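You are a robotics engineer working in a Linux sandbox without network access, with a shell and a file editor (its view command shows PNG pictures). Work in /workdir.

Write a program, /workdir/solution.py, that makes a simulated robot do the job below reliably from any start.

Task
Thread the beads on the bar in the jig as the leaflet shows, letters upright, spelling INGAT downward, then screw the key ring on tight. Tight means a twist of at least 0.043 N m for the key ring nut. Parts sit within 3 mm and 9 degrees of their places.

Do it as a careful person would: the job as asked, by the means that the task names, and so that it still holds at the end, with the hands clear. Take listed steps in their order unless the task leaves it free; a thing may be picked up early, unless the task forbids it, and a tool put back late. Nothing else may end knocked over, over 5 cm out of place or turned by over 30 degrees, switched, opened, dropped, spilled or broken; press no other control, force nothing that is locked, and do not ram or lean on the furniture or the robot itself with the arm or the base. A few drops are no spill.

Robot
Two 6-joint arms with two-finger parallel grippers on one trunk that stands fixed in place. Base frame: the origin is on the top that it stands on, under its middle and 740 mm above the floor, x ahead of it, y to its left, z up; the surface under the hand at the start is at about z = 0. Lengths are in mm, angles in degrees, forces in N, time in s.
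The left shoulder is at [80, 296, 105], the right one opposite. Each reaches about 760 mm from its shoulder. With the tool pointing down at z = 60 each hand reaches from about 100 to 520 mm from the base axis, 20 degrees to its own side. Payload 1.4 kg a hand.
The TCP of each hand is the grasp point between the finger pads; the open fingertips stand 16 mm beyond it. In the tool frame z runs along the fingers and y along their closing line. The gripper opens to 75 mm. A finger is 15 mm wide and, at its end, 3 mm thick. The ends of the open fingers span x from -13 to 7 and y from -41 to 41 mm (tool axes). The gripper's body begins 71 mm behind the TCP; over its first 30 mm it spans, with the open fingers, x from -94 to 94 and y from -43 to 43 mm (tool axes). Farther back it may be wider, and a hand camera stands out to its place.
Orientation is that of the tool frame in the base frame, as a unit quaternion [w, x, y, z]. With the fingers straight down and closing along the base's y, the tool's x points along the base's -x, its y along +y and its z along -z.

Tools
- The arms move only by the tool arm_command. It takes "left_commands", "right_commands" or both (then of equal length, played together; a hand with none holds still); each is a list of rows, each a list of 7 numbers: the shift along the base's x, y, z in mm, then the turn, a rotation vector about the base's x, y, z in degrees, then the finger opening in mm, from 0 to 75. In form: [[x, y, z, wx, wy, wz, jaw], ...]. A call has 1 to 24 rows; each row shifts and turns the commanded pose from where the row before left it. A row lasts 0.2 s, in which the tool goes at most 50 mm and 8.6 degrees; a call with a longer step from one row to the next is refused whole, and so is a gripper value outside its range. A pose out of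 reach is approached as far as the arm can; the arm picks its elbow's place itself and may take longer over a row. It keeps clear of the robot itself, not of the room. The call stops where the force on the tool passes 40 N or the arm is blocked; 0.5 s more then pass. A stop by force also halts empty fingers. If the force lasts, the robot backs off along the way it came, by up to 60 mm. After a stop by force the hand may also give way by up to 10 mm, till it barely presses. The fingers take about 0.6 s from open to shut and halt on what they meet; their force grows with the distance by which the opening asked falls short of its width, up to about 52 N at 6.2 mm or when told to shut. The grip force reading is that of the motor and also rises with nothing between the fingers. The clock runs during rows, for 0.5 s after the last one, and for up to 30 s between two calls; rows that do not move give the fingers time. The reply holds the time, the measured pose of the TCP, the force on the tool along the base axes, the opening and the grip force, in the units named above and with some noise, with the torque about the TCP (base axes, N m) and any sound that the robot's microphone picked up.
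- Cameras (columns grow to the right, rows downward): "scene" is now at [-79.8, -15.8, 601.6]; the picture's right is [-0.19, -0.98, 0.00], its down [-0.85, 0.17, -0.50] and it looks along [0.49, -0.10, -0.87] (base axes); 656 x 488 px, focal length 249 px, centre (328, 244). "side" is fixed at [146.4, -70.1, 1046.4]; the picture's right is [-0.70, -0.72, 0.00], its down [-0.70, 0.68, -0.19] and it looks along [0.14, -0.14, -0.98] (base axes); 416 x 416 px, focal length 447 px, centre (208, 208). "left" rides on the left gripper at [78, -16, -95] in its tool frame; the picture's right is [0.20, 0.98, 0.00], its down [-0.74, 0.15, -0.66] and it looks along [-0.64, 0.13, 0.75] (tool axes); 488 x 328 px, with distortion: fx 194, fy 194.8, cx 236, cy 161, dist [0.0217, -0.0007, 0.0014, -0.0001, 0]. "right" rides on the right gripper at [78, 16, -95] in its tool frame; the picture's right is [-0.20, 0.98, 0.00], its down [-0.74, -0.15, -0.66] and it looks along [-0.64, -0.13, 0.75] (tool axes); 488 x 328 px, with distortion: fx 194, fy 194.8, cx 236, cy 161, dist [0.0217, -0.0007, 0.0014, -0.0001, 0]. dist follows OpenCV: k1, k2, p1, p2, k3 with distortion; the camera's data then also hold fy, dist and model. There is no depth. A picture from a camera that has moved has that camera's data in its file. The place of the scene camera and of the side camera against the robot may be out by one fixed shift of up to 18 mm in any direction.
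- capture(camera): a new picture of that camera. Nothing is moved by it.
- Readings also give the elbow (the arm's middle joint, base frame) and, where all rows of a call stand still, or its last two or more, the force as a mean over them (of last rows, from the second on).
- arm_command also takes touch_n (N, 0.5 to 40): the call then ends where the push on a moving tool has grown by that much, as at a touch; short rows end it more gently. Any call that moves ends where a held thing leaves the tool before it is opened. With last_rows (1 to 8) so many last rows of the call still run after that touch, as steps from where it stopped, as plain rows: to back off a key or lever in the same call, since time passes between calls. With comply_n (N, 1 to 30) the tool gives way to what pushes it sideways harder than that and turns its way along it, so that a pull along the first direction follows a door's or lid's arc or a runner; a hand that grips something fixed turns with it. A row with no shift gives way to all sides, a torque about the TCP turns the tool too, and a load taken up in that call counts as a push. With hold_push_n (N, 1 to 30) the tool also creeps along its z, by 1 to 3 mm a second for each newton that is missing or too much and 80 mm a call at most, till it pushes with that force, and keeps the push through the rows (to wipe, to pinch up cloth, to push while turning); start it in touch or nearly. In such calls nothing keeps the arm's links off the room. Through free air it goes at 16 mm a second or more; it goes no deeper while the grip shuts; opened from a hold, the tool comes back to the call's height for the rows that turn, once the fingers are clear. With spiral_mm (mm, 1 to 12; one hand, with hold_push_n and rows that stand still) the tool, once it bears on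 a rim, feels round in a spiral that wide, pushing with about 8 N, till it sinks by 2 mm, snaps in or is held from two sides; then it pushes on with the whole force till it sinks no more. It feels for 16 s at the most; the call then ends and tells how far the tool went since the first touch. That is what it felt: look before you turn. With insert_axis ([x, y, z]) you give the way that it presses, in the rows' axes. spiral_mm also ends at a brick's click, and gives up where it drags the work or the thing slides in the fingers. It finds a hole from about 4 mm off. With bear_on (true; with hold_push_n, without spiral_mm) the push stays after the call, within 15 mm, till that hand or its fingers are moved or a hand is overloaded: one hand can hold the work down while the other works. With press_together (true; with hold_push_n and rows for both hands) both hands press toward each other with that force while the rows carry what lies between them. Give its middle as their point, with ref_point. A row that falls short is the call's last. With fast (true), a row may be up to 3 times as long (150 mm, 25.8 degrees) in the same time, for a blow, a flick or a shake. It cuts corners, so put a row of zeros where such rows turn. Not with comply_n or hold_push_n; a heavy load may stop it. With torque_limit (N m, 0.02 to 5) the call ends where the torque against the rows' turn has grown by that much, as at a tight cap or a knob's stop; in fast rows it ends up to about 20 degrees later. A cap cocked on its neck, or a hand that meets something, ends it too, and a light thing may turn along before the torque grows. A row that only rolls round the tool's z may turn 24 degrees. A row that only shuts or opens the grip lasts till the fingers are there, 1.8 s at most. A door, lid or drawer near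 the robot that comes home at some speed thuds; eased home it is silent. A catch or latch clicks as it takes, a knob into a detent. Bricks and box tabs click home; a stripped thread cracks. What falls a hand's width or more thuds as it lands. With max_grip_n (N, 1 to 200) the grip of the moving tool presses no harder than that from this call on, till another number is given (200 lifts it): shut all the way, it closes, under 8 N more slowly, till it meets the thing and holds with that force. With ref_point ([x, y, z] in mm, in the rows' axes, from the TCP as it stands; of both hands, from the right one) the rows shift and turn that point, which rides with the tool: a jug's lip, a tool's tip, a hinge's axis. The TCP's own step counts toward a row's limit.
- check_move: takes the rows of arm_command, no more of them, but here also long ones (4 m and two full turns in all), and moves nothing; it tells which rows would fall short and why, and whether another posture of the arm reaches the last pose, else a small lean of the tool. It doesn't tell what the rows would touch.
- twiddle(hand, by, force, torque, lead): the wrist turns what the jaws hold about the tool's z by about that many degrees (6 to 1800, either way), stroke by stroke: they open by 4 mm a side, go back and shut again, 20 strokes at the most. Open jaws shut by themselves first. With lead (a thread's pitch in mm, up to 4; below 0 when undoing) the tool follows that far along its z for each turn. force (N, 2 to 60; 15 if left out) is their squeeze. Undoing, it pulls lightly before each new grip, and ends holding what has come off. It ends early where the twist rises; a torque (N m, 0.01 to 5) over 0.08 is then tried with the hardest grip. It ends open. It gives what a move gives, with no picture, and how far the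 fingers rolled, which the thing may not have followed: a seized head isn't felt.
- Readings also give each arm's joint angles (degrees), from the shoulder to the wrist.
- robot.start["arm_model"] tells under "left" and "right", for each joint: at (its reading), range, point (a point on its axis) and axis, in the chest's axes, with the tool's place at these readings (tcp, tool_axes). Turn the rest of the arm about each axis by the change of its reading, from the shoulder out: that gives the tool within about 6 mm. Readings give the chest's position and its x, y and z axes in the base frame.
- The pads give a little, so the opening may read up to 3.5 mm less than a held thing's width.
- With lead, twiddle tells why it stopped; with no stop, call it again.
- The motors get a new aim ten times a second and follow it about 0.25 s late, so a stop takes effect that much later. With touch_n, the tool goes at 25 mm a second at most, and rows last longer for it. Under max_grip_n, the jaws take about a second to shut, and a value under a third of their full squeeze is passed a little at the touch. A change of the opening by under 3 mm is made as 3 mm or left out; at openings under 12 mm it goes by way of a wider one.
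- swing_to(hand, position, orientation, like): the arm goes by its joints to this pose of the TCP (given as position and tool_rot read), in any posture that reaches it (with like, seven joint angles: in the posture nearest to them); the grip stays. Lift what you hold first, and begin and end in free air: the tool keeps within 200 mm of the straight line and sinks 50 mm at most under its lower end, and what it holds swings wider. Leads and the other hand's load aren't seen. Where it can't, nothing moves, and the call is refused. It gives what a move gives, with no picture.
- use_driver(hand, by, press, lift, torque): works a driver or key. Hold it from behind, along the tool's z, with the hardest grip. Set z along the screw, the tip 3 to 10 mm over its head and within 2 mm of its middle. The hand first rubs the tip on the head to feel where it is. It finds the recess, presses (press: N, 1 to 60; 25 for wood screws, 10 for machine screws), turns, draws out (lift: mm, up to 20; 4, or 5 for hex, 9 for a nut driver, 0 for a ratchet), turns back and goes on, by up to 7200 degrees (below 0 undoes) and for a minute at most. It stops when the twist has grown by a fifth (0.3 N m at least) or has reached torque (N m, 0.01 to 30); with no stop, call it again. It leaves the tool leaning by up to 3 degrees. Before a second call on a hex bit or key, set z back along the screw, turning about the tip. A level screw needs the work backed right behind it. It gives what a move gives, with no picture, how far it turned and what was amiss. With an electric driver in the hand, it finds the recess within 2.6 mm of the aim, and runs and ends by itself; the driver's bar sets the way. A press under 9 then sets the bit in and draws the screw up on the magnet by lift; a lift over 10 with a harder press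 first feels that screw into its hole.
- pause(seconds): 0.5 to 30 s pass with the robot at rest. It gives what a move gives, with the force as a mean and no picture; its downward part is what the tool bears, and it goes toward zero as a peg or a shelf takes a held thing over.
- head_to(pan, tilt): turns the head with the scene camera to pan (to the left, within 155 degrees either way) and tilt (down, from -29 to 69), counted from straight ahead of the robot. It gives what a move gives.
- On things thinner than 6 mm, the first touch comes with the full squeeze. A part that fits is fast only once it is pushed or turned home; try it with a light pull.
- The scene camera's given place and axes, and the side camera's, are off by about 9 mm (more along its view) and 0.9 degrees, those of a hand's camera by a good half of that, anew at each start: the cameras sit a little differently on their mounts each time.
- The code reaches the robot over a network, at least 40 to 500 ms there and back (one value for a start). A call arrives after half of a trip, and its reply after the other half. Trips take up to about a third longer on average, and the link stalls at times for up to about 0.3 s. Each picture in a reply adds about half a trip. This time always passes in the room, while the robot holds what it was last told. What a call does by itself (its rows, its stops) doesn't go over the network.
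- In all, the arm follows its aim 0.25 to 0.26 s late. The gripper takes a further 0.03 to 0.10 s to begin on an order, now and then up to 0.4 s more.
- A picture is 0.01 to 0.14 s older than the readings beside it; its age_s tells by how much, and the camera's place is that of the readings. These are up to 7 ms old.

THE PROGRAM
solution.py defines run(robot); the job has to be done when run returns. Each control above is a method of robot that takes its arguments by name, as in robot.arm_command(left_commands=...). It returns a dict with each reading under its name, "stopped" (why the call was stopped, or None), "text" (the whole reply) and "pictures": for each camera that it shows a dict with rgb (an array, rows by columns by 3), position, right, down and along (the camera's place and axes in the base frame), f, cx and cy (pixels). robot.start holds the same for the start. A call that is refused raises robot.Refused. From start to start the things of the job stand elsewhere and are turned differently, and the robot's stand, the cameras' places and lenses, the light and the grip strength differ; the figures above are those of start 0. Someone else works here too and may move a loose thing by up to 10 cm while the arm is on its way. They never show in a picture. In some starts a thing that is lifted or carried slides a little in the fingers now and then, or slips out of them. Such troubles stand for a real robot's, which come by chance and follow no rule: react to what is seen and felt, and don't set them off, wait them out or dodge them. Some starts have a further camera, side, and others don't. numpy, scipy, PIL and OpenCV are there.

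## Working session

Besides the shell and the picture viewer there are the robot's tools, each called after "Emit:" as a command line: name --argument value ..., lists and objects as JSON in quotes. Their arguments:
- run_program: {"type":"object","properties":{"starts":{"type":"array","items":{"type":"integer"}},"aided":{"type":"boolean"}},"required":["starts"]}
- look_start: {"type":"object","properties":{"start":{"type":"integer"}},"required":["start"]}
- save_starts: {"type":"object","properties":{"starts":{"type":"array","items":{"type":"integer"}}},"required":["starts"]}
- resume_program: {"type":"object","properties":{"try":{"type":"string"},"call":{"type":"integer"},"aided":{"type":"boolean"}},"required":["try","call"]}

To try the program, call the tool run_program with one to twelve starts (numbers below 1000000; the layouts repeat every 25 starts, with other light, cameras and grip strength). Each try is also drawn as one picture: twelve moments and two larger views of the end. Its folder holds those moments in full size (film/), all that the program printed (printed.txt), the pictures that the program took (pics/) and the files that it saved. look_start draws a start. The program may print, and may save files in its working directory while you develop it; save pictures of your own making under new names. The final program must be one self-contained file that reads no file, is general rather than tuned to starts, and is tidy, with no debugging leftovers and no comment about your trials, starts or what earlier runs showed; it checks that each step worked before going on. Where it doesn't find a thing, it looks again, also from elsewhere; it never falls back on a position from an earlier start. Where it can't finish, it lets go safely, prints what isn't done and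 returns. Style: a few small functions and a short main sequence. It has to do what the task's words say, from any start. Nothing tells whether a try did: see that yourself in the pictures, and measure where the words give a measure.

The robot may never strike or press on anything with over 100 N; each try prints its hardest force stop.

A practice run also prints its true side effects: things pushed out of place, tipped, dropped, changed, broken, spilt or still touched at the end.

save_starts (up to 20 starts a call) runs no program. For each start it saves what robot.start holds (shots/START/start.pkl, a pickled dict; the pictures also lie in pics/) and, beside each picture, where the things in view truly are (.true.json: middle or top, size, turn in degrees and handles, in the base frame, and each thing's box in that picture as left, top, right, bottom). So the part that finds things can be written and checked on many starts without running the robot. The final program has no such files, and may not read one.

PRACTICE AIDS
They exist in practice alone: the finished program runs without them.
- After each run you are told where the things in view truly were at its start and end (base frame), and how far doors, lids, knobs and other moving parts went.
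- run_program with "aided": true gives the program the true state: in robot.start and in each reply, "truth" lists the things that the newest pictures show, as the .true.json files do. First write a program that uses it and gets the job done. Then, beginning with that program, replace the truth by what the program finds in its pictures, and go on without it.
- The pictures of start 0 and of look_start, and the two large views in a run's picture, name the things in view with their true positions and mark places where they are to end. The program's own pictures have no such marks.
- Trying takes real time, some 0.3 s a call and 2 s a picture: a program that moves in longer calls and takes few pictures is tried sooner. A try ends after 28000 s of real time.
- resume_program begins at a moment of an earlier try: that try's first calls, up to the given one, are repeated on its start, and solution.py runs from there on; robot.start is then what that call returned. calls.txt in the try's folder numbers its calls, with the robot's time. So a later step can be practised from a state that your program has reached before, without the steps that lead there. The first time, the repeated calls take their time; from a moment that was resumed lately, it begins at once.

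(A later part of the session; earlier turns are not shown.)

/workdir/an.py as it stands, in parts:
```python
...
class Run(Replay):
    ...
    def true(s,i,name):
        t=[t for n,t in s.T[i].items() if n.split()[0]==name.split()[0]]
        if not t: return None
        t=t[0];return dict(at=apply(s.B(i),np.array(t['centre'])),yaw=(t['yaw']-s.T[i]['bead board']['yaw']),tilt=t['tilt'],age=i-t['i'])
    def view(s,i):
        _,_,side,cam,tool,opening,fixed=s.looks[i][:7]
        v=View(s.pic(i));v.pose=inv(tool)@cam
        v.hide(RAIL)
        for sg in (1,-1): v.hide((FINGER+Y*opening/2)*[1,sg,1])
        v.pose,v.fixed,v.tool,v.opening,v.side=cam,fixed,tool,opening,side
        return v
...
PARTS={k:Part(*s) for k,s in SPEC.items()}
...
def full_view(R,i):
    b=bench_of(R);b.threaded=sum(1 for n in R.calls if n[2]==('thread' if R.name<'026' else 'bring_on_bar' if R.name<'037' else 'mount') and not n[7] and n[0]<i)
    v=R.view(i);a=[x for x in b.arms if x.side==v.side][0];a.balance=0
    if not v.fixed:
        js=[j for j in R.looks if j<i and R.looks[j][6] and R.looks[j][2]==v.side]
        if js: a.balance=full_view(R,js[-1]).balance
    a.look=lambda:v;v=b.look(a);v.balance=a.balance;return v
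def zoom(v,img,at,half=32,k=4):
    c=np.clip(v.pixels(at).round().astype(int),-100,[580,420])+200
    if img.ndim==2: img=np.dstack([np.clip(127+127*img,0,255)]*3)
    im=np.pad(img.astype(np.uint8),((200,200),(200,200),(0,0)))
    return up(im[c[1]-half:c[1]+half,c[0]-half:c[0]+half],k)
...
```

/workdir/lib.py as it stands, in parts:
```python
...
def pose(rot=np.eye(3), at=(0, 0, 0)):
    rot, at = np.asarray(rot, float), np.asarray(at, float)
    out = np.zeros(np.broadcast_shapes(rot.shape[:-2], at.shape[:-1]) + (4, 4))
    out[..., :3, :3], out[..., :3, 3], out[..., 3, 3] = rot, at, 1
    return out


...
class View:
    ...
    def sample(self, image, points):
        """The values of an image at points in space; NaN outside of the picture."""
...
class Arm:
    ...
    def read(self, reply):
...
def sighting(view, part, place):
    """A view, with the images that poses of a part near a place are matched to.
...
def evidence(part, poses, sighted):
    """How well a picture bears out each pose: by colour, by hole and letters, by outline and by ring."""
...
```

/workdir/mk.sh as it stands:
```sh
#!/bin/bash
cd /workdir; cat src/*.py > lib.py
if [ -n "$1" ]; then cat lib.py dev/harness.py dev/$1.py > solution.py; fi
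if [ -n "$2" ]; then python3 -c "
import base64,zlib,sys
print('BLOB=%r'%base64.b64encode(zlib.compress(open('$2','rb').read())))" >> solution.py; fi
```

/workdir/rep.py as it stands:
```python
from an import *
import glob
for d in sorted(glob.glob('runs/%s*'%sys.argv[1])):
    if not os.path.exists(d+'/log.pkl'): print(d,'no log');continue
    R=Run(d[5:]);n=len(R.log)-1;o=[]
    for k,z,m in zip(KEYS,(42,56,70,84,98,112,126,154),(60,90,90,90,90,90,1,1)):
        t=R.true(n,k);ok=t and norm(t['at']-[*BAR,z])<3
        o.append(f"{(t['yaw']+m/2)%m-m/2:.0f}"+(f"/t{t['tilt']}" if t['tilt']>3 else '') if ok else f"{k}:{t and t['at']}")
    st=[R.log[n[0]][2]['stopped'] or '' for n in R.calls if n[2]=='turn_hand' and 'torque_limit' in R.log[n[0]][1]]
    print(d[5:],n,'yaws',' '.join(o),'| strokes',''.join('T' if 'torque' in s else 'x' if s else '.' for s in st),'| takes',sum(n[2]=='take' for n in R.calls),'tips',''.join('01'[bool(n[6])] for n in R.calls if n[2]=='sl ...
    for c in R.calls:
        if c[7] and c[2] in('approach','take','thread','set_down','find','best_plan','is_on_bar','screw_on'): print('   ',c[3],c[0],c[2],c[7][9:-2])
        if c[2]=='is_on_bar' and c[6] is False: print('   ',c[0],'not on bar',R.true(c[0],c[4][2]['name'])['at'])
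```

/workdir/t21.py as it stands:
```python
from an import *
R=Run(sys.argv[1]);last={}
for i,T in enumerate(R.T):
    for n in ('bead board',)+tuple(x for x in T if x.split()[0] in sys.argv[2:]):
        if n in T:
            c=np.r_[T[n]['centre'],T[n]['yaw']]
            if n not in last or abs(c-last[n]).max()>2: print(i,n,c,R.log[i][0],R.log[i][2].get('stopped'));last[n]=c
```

```bash
cd /workdir && cat > lint.py <<'EOF'
import ast,re,collections
s=open('lib.py').read();t=ast.parse(s)
words=collections.Counter(re.findall(r'[A-Za-z_]\w*',s))
names=set()
for n in ast.walk(t):
    if isinstance(n,(ast.FunctionDef,ast.ClassDef)): names.add(n.name)
    elif isinstance(n,ast.Name) and isinstance(n.ctx,ast.Store): names.add(n.id)
    elif isinstance(n,ast.Attribute) and isinstance(n.ctx,ast.Store): names.add(n.attr)
    elif isinstance(n,ast.alias): names.add(n.asname or n.name)
    elif isinstance(n,ast.arg): names.add(n.arg)
print('once:',sorted(n for n in names if words[n]<2))
for f in ast.walk(t):
    if isinstance(f,ast.FunctionDef):
        st={n.id for n in ast.walk(f) if isinstance(n,ast.Name) and isinstance(n.ctx,ast.Store)}|{a.arg for a in f.args.args}
        ld={n.id for n in ast.walk(f) if isinstance(n,ast.Name) and isinstance(n.ctx,ast.Load)}
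        if st-ld-{'_','self'}: print(f.name,'unused',st-ld-{'_','self'})
        if f.end_lineno-f.lineno>24: print('long',f.name,f.end_lineno-f.lineno)
at_ld={n.attr for n in ast.walk(t) if isinstance(n,ast.Attribute) and isinstance(n.ctx,ast.Load)}
print('attrs never read',{n.attr for n in ast.walk(t) if isinstance(n,ast.Attribute) and isinstance(n.ctx,ast.Store)}-at_ld)
import builtins
print('undefined',{n.id for n in ast.walk(t) if isinstance(n,ast.Name) and isinstance(n.ctx,ast.Load)}-names-set(dir(builtins)))
L=s.split('\n');print(len(L),'lines; >120:',[i+1 for i,l in enumerate(L) if len(l)>120],'>110:',sum(len(l)>110 for l in L))
print('blank runs',[i for i in range(len(L)-3) if not(L[i] or L[i+1] or L[i+2])])
EOF
./mk.sh; python3 lint.py; ./mk.sh full
```

```text
once: []
slip_over_tip unused {'bench'}
attrs never read set()
undefined {'trouble'}
1542 lines; >120: [] >110: 13
blank runs [1443, 1444, 1507, 1508]
```

Emit:
run_program --starts '[125,126,127,129,130,131]' --aided true

```text
start 125: the program ran to its end; ended at 1066 s after 449 calls; force stops 0; side effects: none; picture: runs/040_start125/film.png
truly, at the start (base frame, mm): red flower bead middle [401.0, -309.0, 15.0], turned -172.0 degrees; purple letter bead middle [253.0, -38.0, 15.0], turned 131.0 degrees; blue letter bead middle [463.0, -197.0, 15.0], turned 58.0 degrees; green letter bead middle [202.0, -274.0, 7.0], turned 47.0 degrees; yellow letter bead middle [513.0, -246.0, 15.0], turned 58.0 degrees; pink letter bead middle [358.0, -171.0, 15.0], turned 133.0 degrees; white round bead middle [72.0, -70.0, 8.0], turned -133.0 degrees; key ring nut middle [459.0, -478.0, 15.0], turned 126.0 degrees; charm bar middle [318.0, -240.0, 76.0], turned -45.0 degrees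; teal letter bead middle [477.0, -308.0, 15.0], turned -55.0 degrees; bead board middle [332.0, -226.0, 15.0], turned -45.0 degrees; orange letter bead middle [301.0, -124.0, 15.0], turned -48.0 degrees; bead charm leaflet middle [556.0, -69.0, 133.0], turned -42.0 degrees
truly, at the end (base frame, mm): red flower bead middle [318.0, -240.0, 42.0], turned -168.0 degrees; purple letter bead middle [318.0, -241.0, 56.0], turned 133.0 degrees; blue letter bead middle [318.0, -240.0, 70.0], turned 59.0 degrees; green letter bead middle [319.0, -241.0, 84.0], turned -48.0 degrees; yellow letter bead middle [318.0, -241.0, 98.0], turned 43.0 degrees; pink letter bead middle [318.0, -241.0, 112.0], turned 133.0 degrees; white round bead middle [318.0, -241.0, 126.0], turned -138.0 degrees; key ring nut middle [318.0, -241.0, 154.0], turned 13.0 degrees; bead board middle [332.0, -226.0, 15.0], turned -45.0 degrees; orange letter bead middle [301.0, -124.0, 15.0], turned -48.0 degrees; teal letter bead middle [477.0, -308.0, 15.0], turned -55.0 degrees
The beads are on the bar and the key ring is tight.
calls 450 cpu 151

start 126: the simulator could not run this start; take another

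start 127: the program ran to its end; ended at 1412 s after 613 calls; force stops 0; side effects: none; picture: runs/040_start127/film.png
truly, at the start (base frame, mm): red flower bead middle [518.0, -192.0, 15.0], turned 28.0 degrees; purple letter bead middle [147.0, 10.0, 7.0], turned 127.0 degrees; blue letter bead middle [507.0, -466.0, 7.0], turned -138.0 degrees; green letter bead middle [420.0, -161.0, 15.0], turned 30.0 degrees; yellow letter bead middle [182.0, -49.0, 15.0], turned -58.0 degrees; pink letter bead middle [256.0, -181.0, 15.0], turned 137.0 degrees; white round bead middle [427.0, -385.0, 15.0], turned 114.0 degrees; key ring nut middle [392.0, -292.0, 15.0], turned 166.0 degrees; charm bar middle [354.0, -205.0, 76.0], turned -45.0 degrees; teal letter bead middle [513.0, -272.0, 15.0], turned -55.0 degrees; bead board middle [368.0, -191.0, 15.0], turned -45.0 degrees; orange letter bead middle [336.0, -88.0, 15.0], turned -48.0 degrees; bead charm leaflet middle [565.0, -32.0, 133.0], turned -45.0 degrees
truly, at the end (base frame, mm): purple letter bead middle [354.0, -205.0, 56.0], turned -47.0 degrees; blue letter bead middle [354.0, -206.0, 70.0], turned -47.0 degrees; green letter bead middle [354.0, -205.0, 84.0], turned 133.0 degrees; yellow letter bead middle [354.0, -205.0, 98.0], turned -47.0 degrees; pink letter bead middle [354.0, -205.0, 112.0], turned 136.0 degrees; white round bead middle [354.0, -206.0, 126.0], turned 131.0 degrees; key ring nut middle [354.0, -205.0, 154.0], turned 12.0 degrees; bead board middle [368.0, -191.0, 15.0], turned -45.0 degrees; teal letter bead middle [513.0, -272.0, 15.0], turned -55.0 degrees; orange letter bead middle [336.0, -88.0, 15.0], turned -48.0 degrees
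The beads are on the bar and the key ring is tight.
calls 614 cpu 187

start 129: the program ran to its end; ended at 1793 s after 615 calls; force stops 0; side effects: none; picture: runs/040_start129/film.png
truly, at the start (base frame, mm): red flower bead middle [267.0, 20.0, 15.0], turned 36.0 degrees; purple letter bead middle [430.0, 30.0, 15.0], turned 105.0 degrees; blue letter bead middle [100.0, 34.0, 7.0], turned 178.0 degrees; green letter bead middle [274.0, 188.0, 15.0], turned -100.0 degrees; yellow letter bead middle [206.0, 30.0, 15.0], turned 56.0 degrees; pink letter bead middle [491.0, 161.0, 15.0], turned -3.0 degrees; white round bead middle [307.0, -10.0, 15.0], turned 114.0 degrees; key ring nut middle [215.0, 125.0, 15.0], turned 164.0 degrees; orange letter bead middle [407.0, 88.0, 15.0], turned -138.0 degrees; charm bar middle [290.0, 71.0, 76.0], turned -135.0 degrees; bead board middle [304.0, 57.0, 15.0], turned -135.0 degrees; teal letter bead middle [223.0, -88.0, 15.0], turned -145.0 degrees; bead charm leaflet middle [538.0, -94.0, 133.0], turned -140.0 degrees
truly, at the end (base frame, mm): red flower bead middle [290.0, 70.0, 42.0], turned -72.0 degrees; purple letter bead middle [290.0, 70.0, 56.0], turned 134.0 degrees; blue letter bead middle [290.0, 71.0, 70.0], turned 44.0 degrees; green letter bead middle [290.0, 71.0, 84.0], turned -136.0 degrees; yellow letter bead middle [290.0, 71.0, 98.0], turned 44.0 degrees; pink letter bead middle [290.0, 71.0, 112.0], turned -45.0 degrees; white round bead middle [290.0, 70.0, 126.0], turned 108.0 degrees; key ring nut middle [201.0, 126.0, 15.0], turned 77.0 degrees; charm bar middle [290.0, 71.0, 76.0], turned -135.0 degrees; teal letter bead middle [223.0, -88.0, 15.0],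 turned -145.0 degrees; bead board middle [304.0, 57.0, 15.0], turned -135.0 degrees; orange letter bead middle [410.0, 91.0, 15.0], turned -138.0 degrees
Trying again: the left arm was stopped: stopped in row 14 (left hand): the held thing left the tool; the commanded pose is now the measured one.
Trying again: there is no way to take the key ring.
Trying again: there is no way to take the key ring.
Trying again: there is no way to take the key ring.
Trying again: there is no way to take the key ring.
Trying again: there is no way to take the key ring.
Trying again: the key ring is not to be found.
Not done (the key ring does not get to the bar). Still to be put on: key ring.
calls 616 cpu 429

start 130: the program ran to its end; ended at 1358 s after 511 calls; force stops 0; side effects: none; picture: runs/040_start130/film.png
truly, at the start (base frame, mm): red flower bead middle [491.0, -293.0, 15.0], turned 129.0 degrees; purple letter bead middle [474.0, -112.0, 15.0], turned -35.0 degrees; blue letter bead middle [690.0, -291.0, 9.0], turned -135.0 degrees; green letter bead middle [408.0, -101.0, 15.0], turned 29.0 degrees; yellow letter bead middle [337.0, -10.0, 15.0], turned 98.0 degrees; pink letter bead middle [194.0, -93.0, 15.0], turned -166.0 degrees; white round bead middle [220.0, -21.0, 15.0], turned 141.0 degrees; key ring nut middle [397.0, -278.0, 15.0], turned -170.0 degrees; charm bar middle [389.0, -170.0, 76.0], turned -45.0 degrees; bead board middle [403.0, -156.0, 15.0], turned -45.0 degrees; teal letter bead middle [548.0, -237.0, 15.0], turned -55.0 degrees; orange letter bead middle [371.0, -53.0, 15.0], turned -48.0 degrees; bead charm leaflet middle [605.0, 1.0, 133.0], turned -51.0 degrees
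truly, at the end (base frame, mm): red flower bead middle [389.0, -170.0, 42.0], turned 120.0 degrees; purple letter bead middle [389.0, -170.0, 56.0], turned 42.0 degrees; blue letter bead middle [388.0, -170.0, 70.0], turned 131.0 degrees; green letter bead middle [389.0, -170.0, 84.0], turned 42.0 degrees; yellow letter bead middle [388.0, -170.0, 98.0], turned 133.0 degrees; pink letter bead middle [389.0, -170.0, 112.0], turned -136.0 degrees; white round bead middle [389.0, -170.0, 126.0], turned 142.0 degrees; key ring nut middle [389.0, -170.0, 154.0], turned 12.0 degrees; charm bar middle [389.0, -170.0, 76.0], turned -48.0 degrees; bead board middle [403.0, -156.0, 15.0], turned -45.0 degrees
The beads are on the bar and the key ring is tight.
calls 512 cpu 141

start 131: the program ran to its end; ended at 1582 s after 620 calls; force stops 0; side effects: none; picture: runs/040_start131/film.png
truly, at the start (base frame, mm): red flower bead middle [518.0, -394.0, 15.0], turned -44.0 degrees; purple letter bead middle [182.0, 33.0, 7.0], turned 173.0 degrees; blue letter bead middle [536.0, -351.0, 15.0], turned -101.0 degrees; green letter bead middle [336.0, -56.0, 11.0], turned -87.0 degrees; yellow letter bead middle [247.0, -20.0, 15.0], turned 106.0 degrees; pink letter bead middle [177.0, -252.0, 7.0], turned -118.0 degrees; white round bead middle [349.0, -355.0, 15.0], turned 132.0 degrees; key ring nut middle [222.0, -227.0, 15.0], turned 1.0 degrees; charm bar middle [318.0, -240.0, 76.0], turned -45.0 degrees; teal letter bead middle [477.0, -308.0, 15.0], turned -55.0 degrees; bead board middle [332.0, -226.0, 15.0], turned -45.0 degrees; orange letter bead middle [301.0, -124.0, 15.0], turned -48.0 degrees; bead charm leaflet middle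 [480.0, 3.0, 133.0], turned -46.0 degrees
truly, at the end (base frame, mm): red flower bead middle [318.0, -241.0, 42.0], turned -50.0 degrees; purple letter bead middle [319.0, -240.0, 56.0], turned -137.0 degrees; blue letter bead middle [318.0, -240.0, 70.0], turned -48.0 degrees; green letter bead middle [318.0, -241.0, 84.0], turned -138.0 degrees; yellow letter bead middle [318.0, -241.0, 98.0], turned 133.0 degrees; pink letter bead middle [318.0, -241.0, 112.0], turned -139.0 degrees; white round bead middle [318.0, -241.0, 126.0], turned -172.0 degrees; key ring nut middle [318.0, -241.0, 154.0], turned -167.0 degrees; charm bar middle [318.0, -241.0, 76.0], turned -48.0 degrees; bead board middle [333.0, -226.0, 15.0], turned -45.0 degrees; orange letter bead middle [301.0, -124.0, 15.0], turned -48.0 degrees; bead charm leaflet middle [480.0, 3.0, 133.0], turned -46.0 degrees; teal letter bead middle [478.0, -308.0, 15.0], turned -55.0 degrees
Trying again: the fingers do not get around the purple bead.
Trying again: the purple bead has moved.
Trying again: the green bead does not lie still.
Trying again: the green bead does not lie still.
Trying again: the fingers do not get around the green bead.
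Trying again: the green bead does not lie still.
The beads are on the bar and the key ring is tight.
calls 621 cpu 228
```

```bash
cd /workdir && export OMP_NUM_THREADS=1 OPENBLAS_NUM_THREADS=1; python3 rep.py 040 | cut -c1-150; python3 t21.py 040_start129 key | cut -c1-120| head -20; python3 an.py 040_start129 280 620 find,inspect,approach,take,carry,set_down,best_plan,thread,get_ready | cut -c1-180 | grep -v "inspect.*True" | head -50
```

```text
040_start125 449 yaws -3 -2 14 -3 -2 -2 0/t180 0 | strokes ............TT | takes 12 tips 11111111
040_start127 613 yaws -11 -2 -2 -2 -2 1 0 0 | strokes ............TT | takes 14 tips 1111111011
040_start129 615 yaws 3 -1 -1 -1 -1 0 0 key:[  24.  -121.6   15. ] | strokes  | takes 11 tips 111111101
    111 112 thread the left arm was stopped: stopped in row 14 (left hand): the held thing left the tool; the commanded pose is now the measured one
    341 341 best_plan there is no way to take the key ring
    356 356 best_plan there is no way to take the key ring
    430 430 best_plan there is no way to take the key ring
    512 512 best_plan there is no way to take the key ring
    545 545 best_plan there is no way to take the key ring
    549 611 find the key ring is not to be found
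040_start130 511 yaws -15 -3 -4 -3 -2 -1 0 0 | strokes ............TT | takes 12 tips 011111111
040_start131 620 yaws -5 -2 -3 -3 -2 -4 0 0 | strokes ............TT | takes 14 tips 11111111
    60 72 take the fingers do not get around the purple bead
    78 80 approach the purple bead has moved
    244 256 take the fingers do not get around the green bead
0 bead board [ 304.   57.   15. -135.] start None
0 key ring nut [215. 125.  15. 164.] start None
277 key ring nut [216. 125.  54. 164.] arm_command None
278 key ring nut [295. 154.  80. -23.] arm_command None
279 key ring nut [368. 189.  70.  19.] arm_command None
281 key ring nut [367. 188.  35.  19.] arm_command None
283 key ring nut [366. 188.  30.  20.] arm_command None
286 key ring nut [366. 190.  27.  20.] arm_command None
305 key ring nut [366. 190.  67.  21.] arm_command None
306 key ring nut [287.  74. 175. -43.] arm_command None
309 key ring nut [286.  74. 168. -43.] arm_command None
311 key ring nut [287.  73. 164. -42.] arm_command None
312 key ring nut [289.  71. 161. -42.] arm_command None
313 key ring nut [286.  74. 161. -42.] arm_command None
315 key ring nut [287.  72. 168. -43.] arm_command None
317 key ring nut [288.  72. 162. -44.] arm_command None
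321 key ring nut [288.  73. 165. -43.] arm_command None
322 key ring nut [289.  71. 160. -43.] arm_command None
323 key ring nut [287.  74. 160. -44.] arm_command None
325 key ring nut [201. 126.  15.  77.] arm_command None
277-280F carry None jaw 12.9 held [ 3.4 -0.  13.1] e[-0.2 -0.4 -0.3] tilt 5/5 dyaw -1 true [-138.6  -28.1   70. ] 
277-287 set_down  
287-287 get_ready  
287-296F find key ring None [-138.4  -50.2   15. ] e[-0.5  0.   0.3] tilt 0/0 dyaw 0 
296-296F best_plan ease 5.3 threads True jaw 27.0 
296-301F approach key ring True [-142.1  -48.3   15. ] e[-4.2  1.9  0.3] tilt 0/0 dyaw -2 
301-305 take None jaw 13.7 held [ 0.2  0.  12.8] e[-4.5  1.7 -0. ] tilt 0/0 dyaw -2 true [-137.9  -30.2   67. ] 
305-308F carry None jaw 13.7 held [ 0.2  0.  12.8] e[-0.5  3.8 -0.4] tilt 0/1 dyaw -2 true [  0.  -4. 176.] 
305-326 thread  
335-335 get_ready  
335-341F find key ring None [364.8  -5.6   6.8] e[329.4 120.6  -8.2] tilt 90/90 dyaw 36 
341-341F best_plan  Trouble('there is no way to take the key ring')
343-343 get_ready  
343-356F find key ring None [365.3  -4.3   6.8] e[329.5 120.9  -8.2] tilt 90/90 dyaw 41 
356-356F best_plan  Trouble('there is no way to take the key ring')
358-382F get_ready  
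382-388F inspect key ring False [ 288.3 -137.4    6.8] e[255.1  -7.6  -8.2] tilt 90/90 dyaw 16 
398-404F inspect key ring False [ 201.9 -200.2    7. ] e[177.9 -78.5   4.3] tilt 0/90 dyaw 44 
408-414F inspect key ring False [ 192.6 -161.7    7. ] e[168.5 -40.1   4.3] tilt 0/90 dyaw 49 
382-430u find key ring None [  14.5 -276.1    7. ] e[  -9.5 -154.5    4.3] tilt 0/90 dyaw 59 
430-430u best_plan  Trouble('there is no way to take the key ring')
432-435 get_ready  
435-441F inspect key ring False [  14.5 -276.1    7. ] e[  -9.5 -154.5    4.3] tilt 0/90 dyaw 59 
451-453F inspect key ring None [365.3  -3.4   6.8] e[330.6 124.2  -8.2] tilt 90/90 dyaw 29 Trouble('no free way for the left arm')
464-469F inspect key ring False [-65.9  41.8  14.8] e[-100.5  169.6   -0.2] tilt 90/90 dyaw 28 
473-478F inspect key ring False [  17.4 -110.6   14.8] e[-0.1  0.6 -0.2] tilt 90/90 dyaw 0 
490-496F inspect key ring False [   9.9 -114.2   14.8] e[-6.  -1.9 -0.2] tilt 90/90 dyaw 9 
435-512F find key ring None [398.6  22.5   6.8] e[368.9 133.1  -8.2] tilt 90/90 dyaw -59 
512-512F best_plan  Trouble('there is no way to take the key ring')
514-514 get_ready  
514-516u inspect key ring None [403.6  29.8   6.8] e[374.7 140.1  -8.2] tilt 90/90 dyaw -55 Trouble('no free way for the left arm')
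525-533F inspect key ring None [370.3  -3.1   6.8] e[335.7 124.8  -8.2] tilt 90/90 dyaw 27 Trouble('no free way for the left arm')
514-545F find key ring None [365.8  -4.7   6.8] e[330.9 122.6  -8.2] tilt 90/90 dyaw 30 
545-545F best_plan  Trouble('there is no way to take the key ring')
547-549 get_ready  
549-551 inspect key ring None [365.8  -4.7   6.8] e[330.9 122.6  -8.2] tilt 90/90 dyaw 30 Trouble('the right arm was stopped: out of reach')
553-554 inspect key ring None [338.7  40.9   7. ] e[314.6 162.6   4.3] tilt 0/90 dyaw 22 Trouble('the right arm was stopped: out of reach')
559-559u inspect key ring None [129.  174.2   6.8] e[ 95.6 303.8  -8.2] tilt 90/90 dyaw 18 Trouble('no free way for the right arm')
578-583F inspect key ring False [-118.4   36.2   14.8] e[-135.6  168.    -0.2] tilt 90/90 dyaw -66 
549-611F find key ring None  none Trouble('the key ring is not to be found')
```

View /workdir/runs/040_start129/film.png

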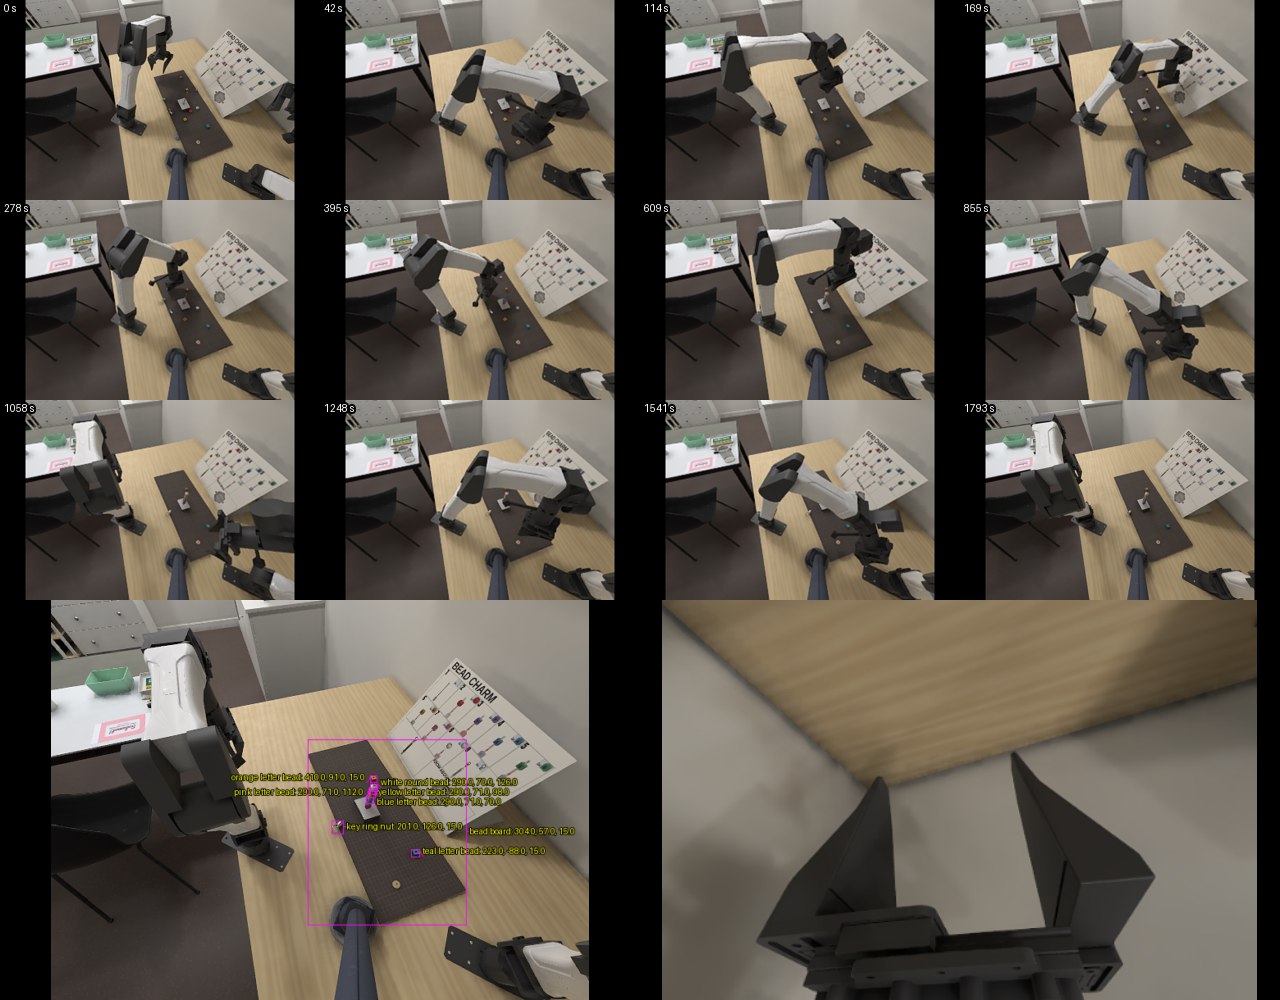

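```bash
cd /workdir && export OMP_NUM_THREADS=1 OPENBLAS_NUM_THREADS=1; python3 an.py 040_start129 287 342 recognise,examine,slip_over_tip,regrip,screw_on | cut -c1-160; python3 an.py 040_start129 470 497 recognise | cut -c1-160 | head -30; cat > w3.py <<'EOF'
from an import *
# RUN:key:i,j,k[:x,y,z]
rows=[]
for spec in sys.argv[1:]:
    run,key,ids,*at0=spec.split(':');R=Run(run);row=[]
    for i in map(int,ids.split(',')):
        v=R.view(i);at=np.array(list(map(float,at0[0].split(',')))) if at0 else R.true(i,key)['at'];far=norm(v.pose[:3,3]-at);h=int(32*194/far)
        row.append(cv2.resize(zoom(v,v.rgb,at,h,1),(220,220),interpolation=cv2.INTER_CUBIC))
    rows.append(np.hstack(row+[row[0]*0]*(6-len(row))))
cv2.imwrite('tmp/m.png',np.vstack(rows)[...,::-1])
EOF
python3 - <<'EOF'
from an import *
R=Run('040_start129');print([i for i in R.looks if 287<i<342 or 470<i<497])
EOF
```

```text
290-290F recognise key ring 0.3 [-137.9  -50.4   15. ] e[-0.  -0.2  0.3] tilt 0/0 dyaw 0 
290-290F examine key ring False [-138.1  -49.3   15. ] e[-0.2  0.9  0.3] tilt 0/0 dyaw -2 
290-290F recognise key ring 0.3 [-137.9  -50.5   15. ] e[-0.  -0.2  0.3] tilt 0/0 dyaw 0 
292-292F recognise key ring 0.7 [-139.   -50.1   15. ] e[-1.1  0.1  0.3] tilt 0/0 dyaw 0 
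292-292F examine key ring True [-139.   -50.1   15. ] e[-1.1  0.1  0.3] tilt 0/0 dyaw 0 
294-294F recognise key ring 0.4 [-138.4  -50.1   15. ] e[-0.5  0.1  0.3] tilt 0/0 dyaw 1 
294-294F examine key ring False [-139.   -50.1   15. ] e[-1.1  0.1  0.3] tilt 0/0 dyaw 0 
294-294F recognise key ring 0.3 [-138.9  -49.7   15. ] e[-1.   0.5  0.3] tilt 0/0 dyaw -0 
296-296F recognise key ring 1.1 [-138.7  -49.9   15. ] e[-0.8  0.3  0.3] tilt 0/0 dyaw -6 
296-296F examine key ring True [-138.4  -50.2   15. ] e[-0.5  0.   0.3] tilt 0/0 dyaw 0 
299-299F recognise key ring 0.8 [-139.3  -49.4   15. ] e[-1.4  0.8  0.3] tilt 0/0 dyaw -3 
299-299F examine key ring True [-138.7  -49.7   15. ] e[-0.8  0.5  0.3] tilt 0/0 dyaw -2 
301-301F recognise key ring 1.0 [-142.1  -48.3   15. ] e[-4.2  1.9  0.3] tilt 0/0 dyaw -2 
301-301F examine key ring True [-142.1  -48.3   15. ] e[-4.2  1.9  0.3] tilt 0/0 dyaw -2 
310-314 slip_over_tip False jaw 13.7 held [ 0.2  0.  12.8] e[-0.7  3.4 -0.9] tilt 0/2 dyaw -2 true [  0.7  -3.3 161. ] 
316-324 slip_over_tip True jaw 13.7 held [ 0.2  0.  12.8] e[ 0.1  5.3 -0.5] tilt 1/5 dyaw -2 true [  0.  -4. 160.] 
328-332 regrip  
326-335 screw_on  
337-337F recognise key ring 0.1 [  3.8 -19.1  37. ] e[-20.2 102.5  34.3] tilt 0/90 dyaw 2 
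337-337F examine key ring False [  0. -20. 145.] e[-23.9 101.7 142.3] tilt 1/90 dyaw 58 
337-337F recognise key ring -0.3 [383.    8.5   6.8] e[349.2 122.6  -8.2] tilt 90/90 dyaw -85 
337-337F recognise key ring -0.6 [402.3  34.3   7. ] e[378.3 155.9   4.3] tilt 0/90 dyaw -7 
337-337F recognise key ring 1.3 [366.   -4.8   6.8] e[331.  122.3  -8.2] tilt 90/90 dyaw 31 
339-339F recognise key ring 1.4 [365.4  -5.9   6.8] e[330.  120.3  -8.2] tilt 90/90 dyaw 36 
339-339F examine key ring True [365.4  -5.9   6.8] e[330.  120.3  -8.2] tilt 90/90 dyaw 36 
341-341F recognise key ring 1.3 [361.5  -6.    6.8] e[326.8 121.9  -8.2] tilt 90/90 dyaw 28 
341-341F examine key ring True [364.8  -5.6   6.8] e[329.4 120.6  -8.2] tilt 90/90 dyaw 36 
473-473F recognise key ring 1.6 [  17.4 -110.6   14.8] e[-0.1  0.6 -0.2] tilt 90/90 dyaw 0 
476-476F recognise key ring -0.6 [  16.8 -111.1   14.8] e[-1.5 -0.3 -0.2] tilt 90/90 dyaw -4 
476-476F recognise key ring -0.3 [  16.  -109.5   14.8] e[-13.9  22.9  -0.2] tilt 90/90 dyaw -3 
476-476F recognise key ring -0.4 [167.6  89.5  14.8] e[154.9 215.9  -0.2] tilt 90/90 dyaw 81 
476-476F recognise key ring 0.3 [  30.3 -123.7   13. ] e[-1.9  7.1 -2. ] tilt 90/90 dyaw 10 
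478-478F recognise key ring 0.3 [  16.7 -110.8   14.8] e[-1.4  0.1 -0.2] tilt 90/90 dyaw -3 
478-478F recognise key ring 0.4 [  16.9 -111.2   14.8] e[-1.3 -0.4 -0.2] tilt 90/90 dyaw -4 
481-481F recognise key ring -0.3 [93.2 58.4 14.8] e[ 81.3 181.4  -0.2] tilt 90/90 dyaw 64 
481-481F recognise key ring 0.0 [105.6  41.9  14.8] e[ 86.5 174.7  -0.2] tilt 90/90 dyaw -56 
484-484F recognise key ring 0.2 [ 359.2 -102.7    6.8] e[326.5  27.7  -8.2] tilt 90/90 dyaw 13 
484-484F recognise key ring -1.1 [392.  -68.1   7. ] e[368.   53.5   4.3] tilt 0/90 dyaw 11 
484-484F recognise key ring -0.8 [ 298.  -162.4    6.8] e[266.  -31.4  -8.2] tilt 90/90 dyaw 8 
490-490F recognise key ring 0.8 [   9.9 -114.2   14.8] e[-6.  -1.9 -0.2] tilt 90/90 dyaw 9 
493-493F recognise key ring -0.1 [  13.6 -112.3   14.8] e[-17.2  -1.   -0.2] tilt 90/90 dyaw -65 
493-493F recognise key ring -0.3 [  16.4 -109.5   14.8] e[-12.6  23.4  -0.2] tilt 90/90 dyaw -8 
493-493F recognise key ring 0.0 [  32.3 -124.3   13. ] e[ 0.4  6.8 -2. ] tilt 90/90 dyaw 7 
493-493F recognise key ring -0.1 [ 215.8 -211.3    6.8] e[183.8 -80.4  -8.2] tilt 90/90 dyaw 8 
496-496F recognise key ring 0.4 [  14.9 -111.1   14.8] e[-9.5 -1.8 -0.2] tilt 90/90 dyaw -34 
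496-496F recognise key ring 0.0 [  17.  -111.    14.8] e[-1.5 -0.3 -0.2] tilt 90/90 dyaw -5 
496-496F recognise key ring 0.3 [  27.5 -127.6   13. ] e[-2.7  4.7 -2. ] tilt 90/90 dyaw -2 
[290, 292, 294, 296, 299, 301, 304, 308, 310, 316, 331, 337, 339, 341, 471, 473, 476, 478, 481, 484, 487, 490, 493, 496]
```

```bash
cd /workdir && export OMP_NUM_THREADS=1 OPENBLAS_NUM_THREADS=1; python3 w3.py 040_start129:key:290,292,294,296,299,301 040_start129:key:304,308,310,316 040_start129:key:337,339,341:365,-5,7 040_start129:key:473,476,478,490,493,496
```

```text
(no output)
```

View /workdir/tmp/m.png

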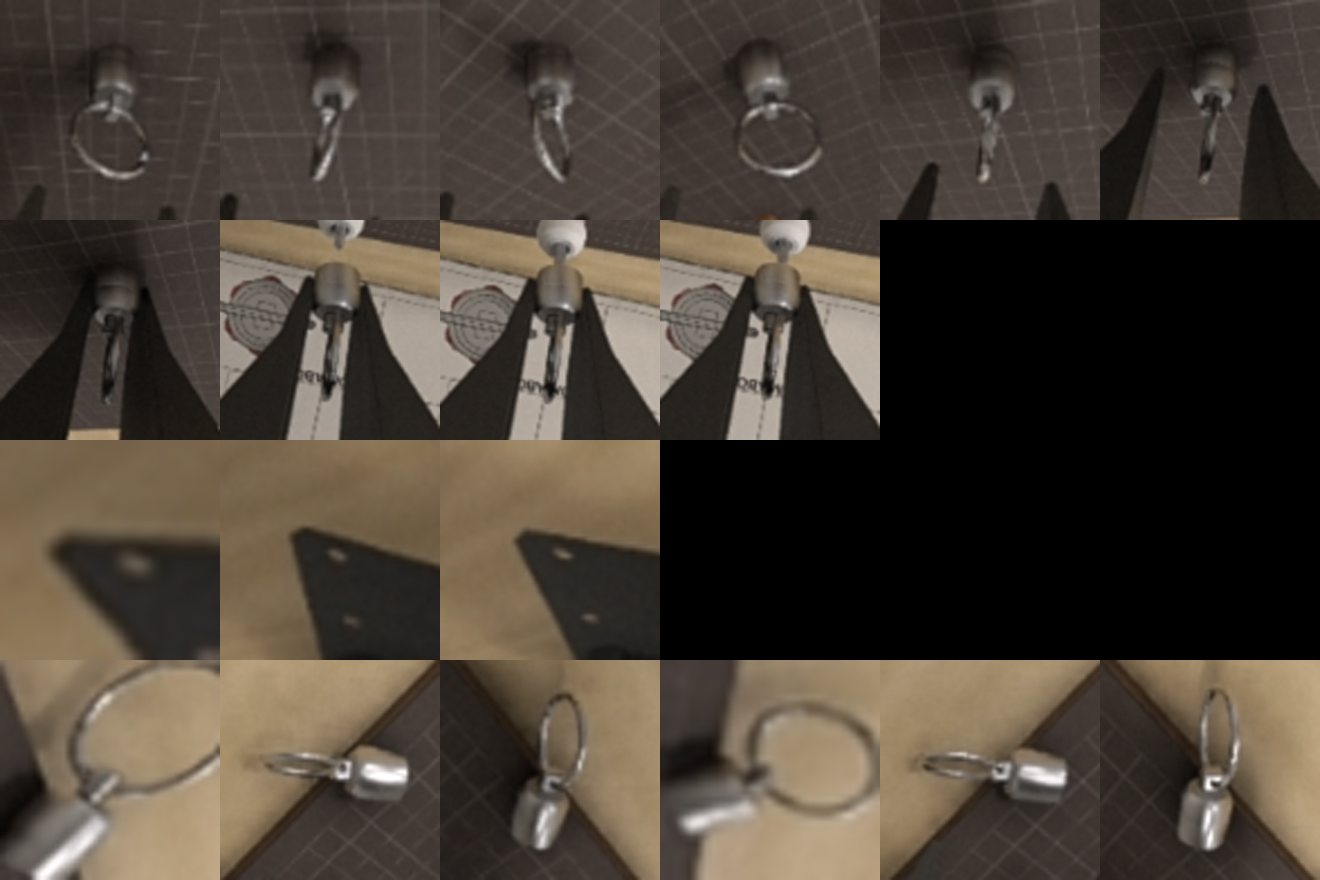

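```bash
cd /workdir && export OMP_NUM_THREADS=1 OPENBLAS_NUM_THREADS=1; sed -i "s/b=bench_of(R);b.threaded=/b=bench_of(R);b.threaded=/" an.py; cat tools.py | head -40; cat > n1.py <<'EOF'
from an import *
R=Run('040_start129');nut=PARTS['key']
for n in R.calls:
    if n[2]=='recognise' and n[0] in (290,292,294,296,299,301,337,339,341,473,476,478,493,496) and n[6][0]>-0.7 and 'key' in str(n[4]):
        v=full_view(R,n[0]);P=n[6][1];s=sighting(v,nut,P[:3,3])
        print(n[0],'%.1f'%n[6][0],P[:3,3],np.round(evidence(nut,P[None],s)[:,0],2).tolist(),'clutter',v.sample(v.clutter*np.float32(1),P[:3,3]))
EOF
python3 n1.py; du -sh runs; df -h . | tail -1
```

```text
import pickle, json, numpy as np, cv2, glob
def load(i): return pickle.load(open(f'/workdir/shots/{i}/start.pkl','rb'))
def truth(i):
    d={}
    for f in glob.glob(f'/workdir/shots/{i}/pics/*.true.json'):
        for t in json.load(open(f))['things']: d[t['name']]=t
    return d
def save(name,rgb): cv2.imwrite(f'/workdir/tmp/{name}.png',np.ascontiguousarray(rgb[...,::-1]))
def up(im,k): return cv2.resize(im,None,fx=k,fy=k,interpolation=cv2.INTER_CUBIC)
def rd(p): return cv2.imread(p)[...,::-1].copy()
def montage(ims,cols,name,labels=None):
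    h=max(i.shape[0] for i in ims); w=max(i.shape[1] for i in ims)
    rows=(len(ims)+cols-1)//cols
    out=np.zeros((rows*h,cols*w,3),np.uint8)
    for k,i in enumerate(ims):
        y,x=k//cols*h,k%cols*w
        out[y:y+i.shape[0],x:x+i.shape[1]]=i
        if labels: cv2.putText(out,str(labels[k]),(x+3,y+14),0,0.5,(255,255,0),1)
    save(name,out)
class Replay:
    """Feeds a logged run's replies back to a program."""
    class Refused(Exception): pass
    def __init__(s,run):
        s.dir=f'/workdir/runs/{run}'; s.log,s.notes=pickle.load(open(s.dir+'/log.pkl','rb')); s.start=s.log[0][2]; s.i=0
        fs=sorted((f for f in glob.glob(s.dir+'/pics/*.png') if not f.split('/')[-1].startswith('000')),key=lambda f:int(f.split('/')[-1].split('_')[0]))
        s.files=dict(zip([i for i,l in enumerate(s.log) if i and l[2].get('pictures')][::-1],fs[::-1]))
    def pic(s,i):
        r=s.log[i][2];(c,p),=r['pictures'].items()
        return dict(p,rgb=rd(s.files[i]))
    def __getattr__(s,n):
        def f(**k):
            s.i+=1;m,_,r=s.log[s.i];assert m==n,(m,n,s.i)
            if r.get('pictures'): r=dict(r,pictures={list(r['pictures'])[0]:s.pic(s.i)})
            return r
        return f
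290 0.3 [-137.9  -50.4   15. ] [0.03, 0.17, 0.15, 1.18] clutter 0.0
290 0.3 [-137.9  -50.5   15. ] [0.03, 0.17, 0.15, 1.18] clutter 0.0
292 0.7 [-139.   -50.1   15. ] [0.0, 0.21, 0.36, 1.45] clutter 0.0
294 0.4 [-138.4  -50.1   15. ] [-0.08, 0.13, 0.29, 1.31] clutter 0.0
294 0.3 [-138.9  -49.7   15. ] [-0.09, 0.13, 0.26, 1.29] clutter 0.0
296 1.1 [-138.7  -49.9   15. ] [0.05, 0.08, 0.51, 1.38] clutter 0.0
299 0.8 [-139.3  -49.4   15. ] [0.05, 0.29, 0.36, 0.82] clutter 0.0
301 1.0 [-142.1  -48.3   15. ] [0.16, 0.35, 0.32, 0.68] clutter 0.0
337 0.1 [  3.8 -19.1  37. ] [0.0, 0.34, 0.26, 0.32] clutter 1.0
337 -0.3 [383.    8.5   6.8] [-0.01, -0.02, 0.48, 1.47] clutter 1.0
337 -0.6 [402.3  34.3   7. ] [0.0, -0.03, 0.13, 1.16] clutter 1.0
337 1.3 [366.   -4.8   6.8] [-0.02, 0.02, 0.73, 1.84] clutter 1.0
339 1.4 [365.4  -5.9   6.8] [-0.0, 0.04, 0.47, 1.33] clutter 1.0
341 1.3 [361.5  -6.    6.8] [-0.0, 0.05, 0.21, 1.39] clutter 1.0
473 1.6 [  17.4 -110.6   14.8] [0.34, -0.0, 0.57, 1.24] clutter 0.0
476 -0.6 [  16.8 -111.1   14.8] [0.7, 0.02, 0.82, -0.08] clutter 0.0
476 -0.3 [  16.  -109.5   14.8] [0.7, 0.01, 0.78, 0.05] clutter 0.0
476 -0.4 [167.6  89.5  14.8] [-0.17, -0.01, -0.04, 2.08] clutter 1.0
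476 0.3 [  30.3 -123.7   13. ] [-0.12, -0.0, 0.36, 0.67] clutter 0.0
478 0.3 [  16.7 -110.8   14.8] [0.75, 0.02, 0.74, 0.35] clutter 0.0
478 0.4 [  16.9 -111.2   14.8] [0.76, 0.02, 0.71, 0.38] clutter 0.0
493 -0.1 [  13.6 -112.3   14.8] [0.56, 0.0, 0.52, 0.13] clutter 0.0
493 -0.3 [  16.4 -109.5   14.8] [0.65, 0.01, 0.72, 0.06] clutter 0.0
493 0.0 [  32.3 -124.3   13. ] [-0.22, -0.0, 0.26, 0.74] clutter 0.0
493 -0.1 [ 215.8 -211.3    6.8] [-0.02, -0.0, 0.02, 2.29] clutter nan
496 0.4 [  14.9 -111.1   14.8] [0.74, -0.03, 0.35, 0.28] clutter 0.0
496 0.0 [  17.  -111.    14.8] [0.83, 0.03, 0.75, 0.2] clutter 0.0
496 0.3 [  27.5 -127.6   13. ] [-0.01, -0.01, 0.16, 0.59] clutter 0.0
2.3G	runs
/dev/vda        252G  4.0G   78G   5% /
```

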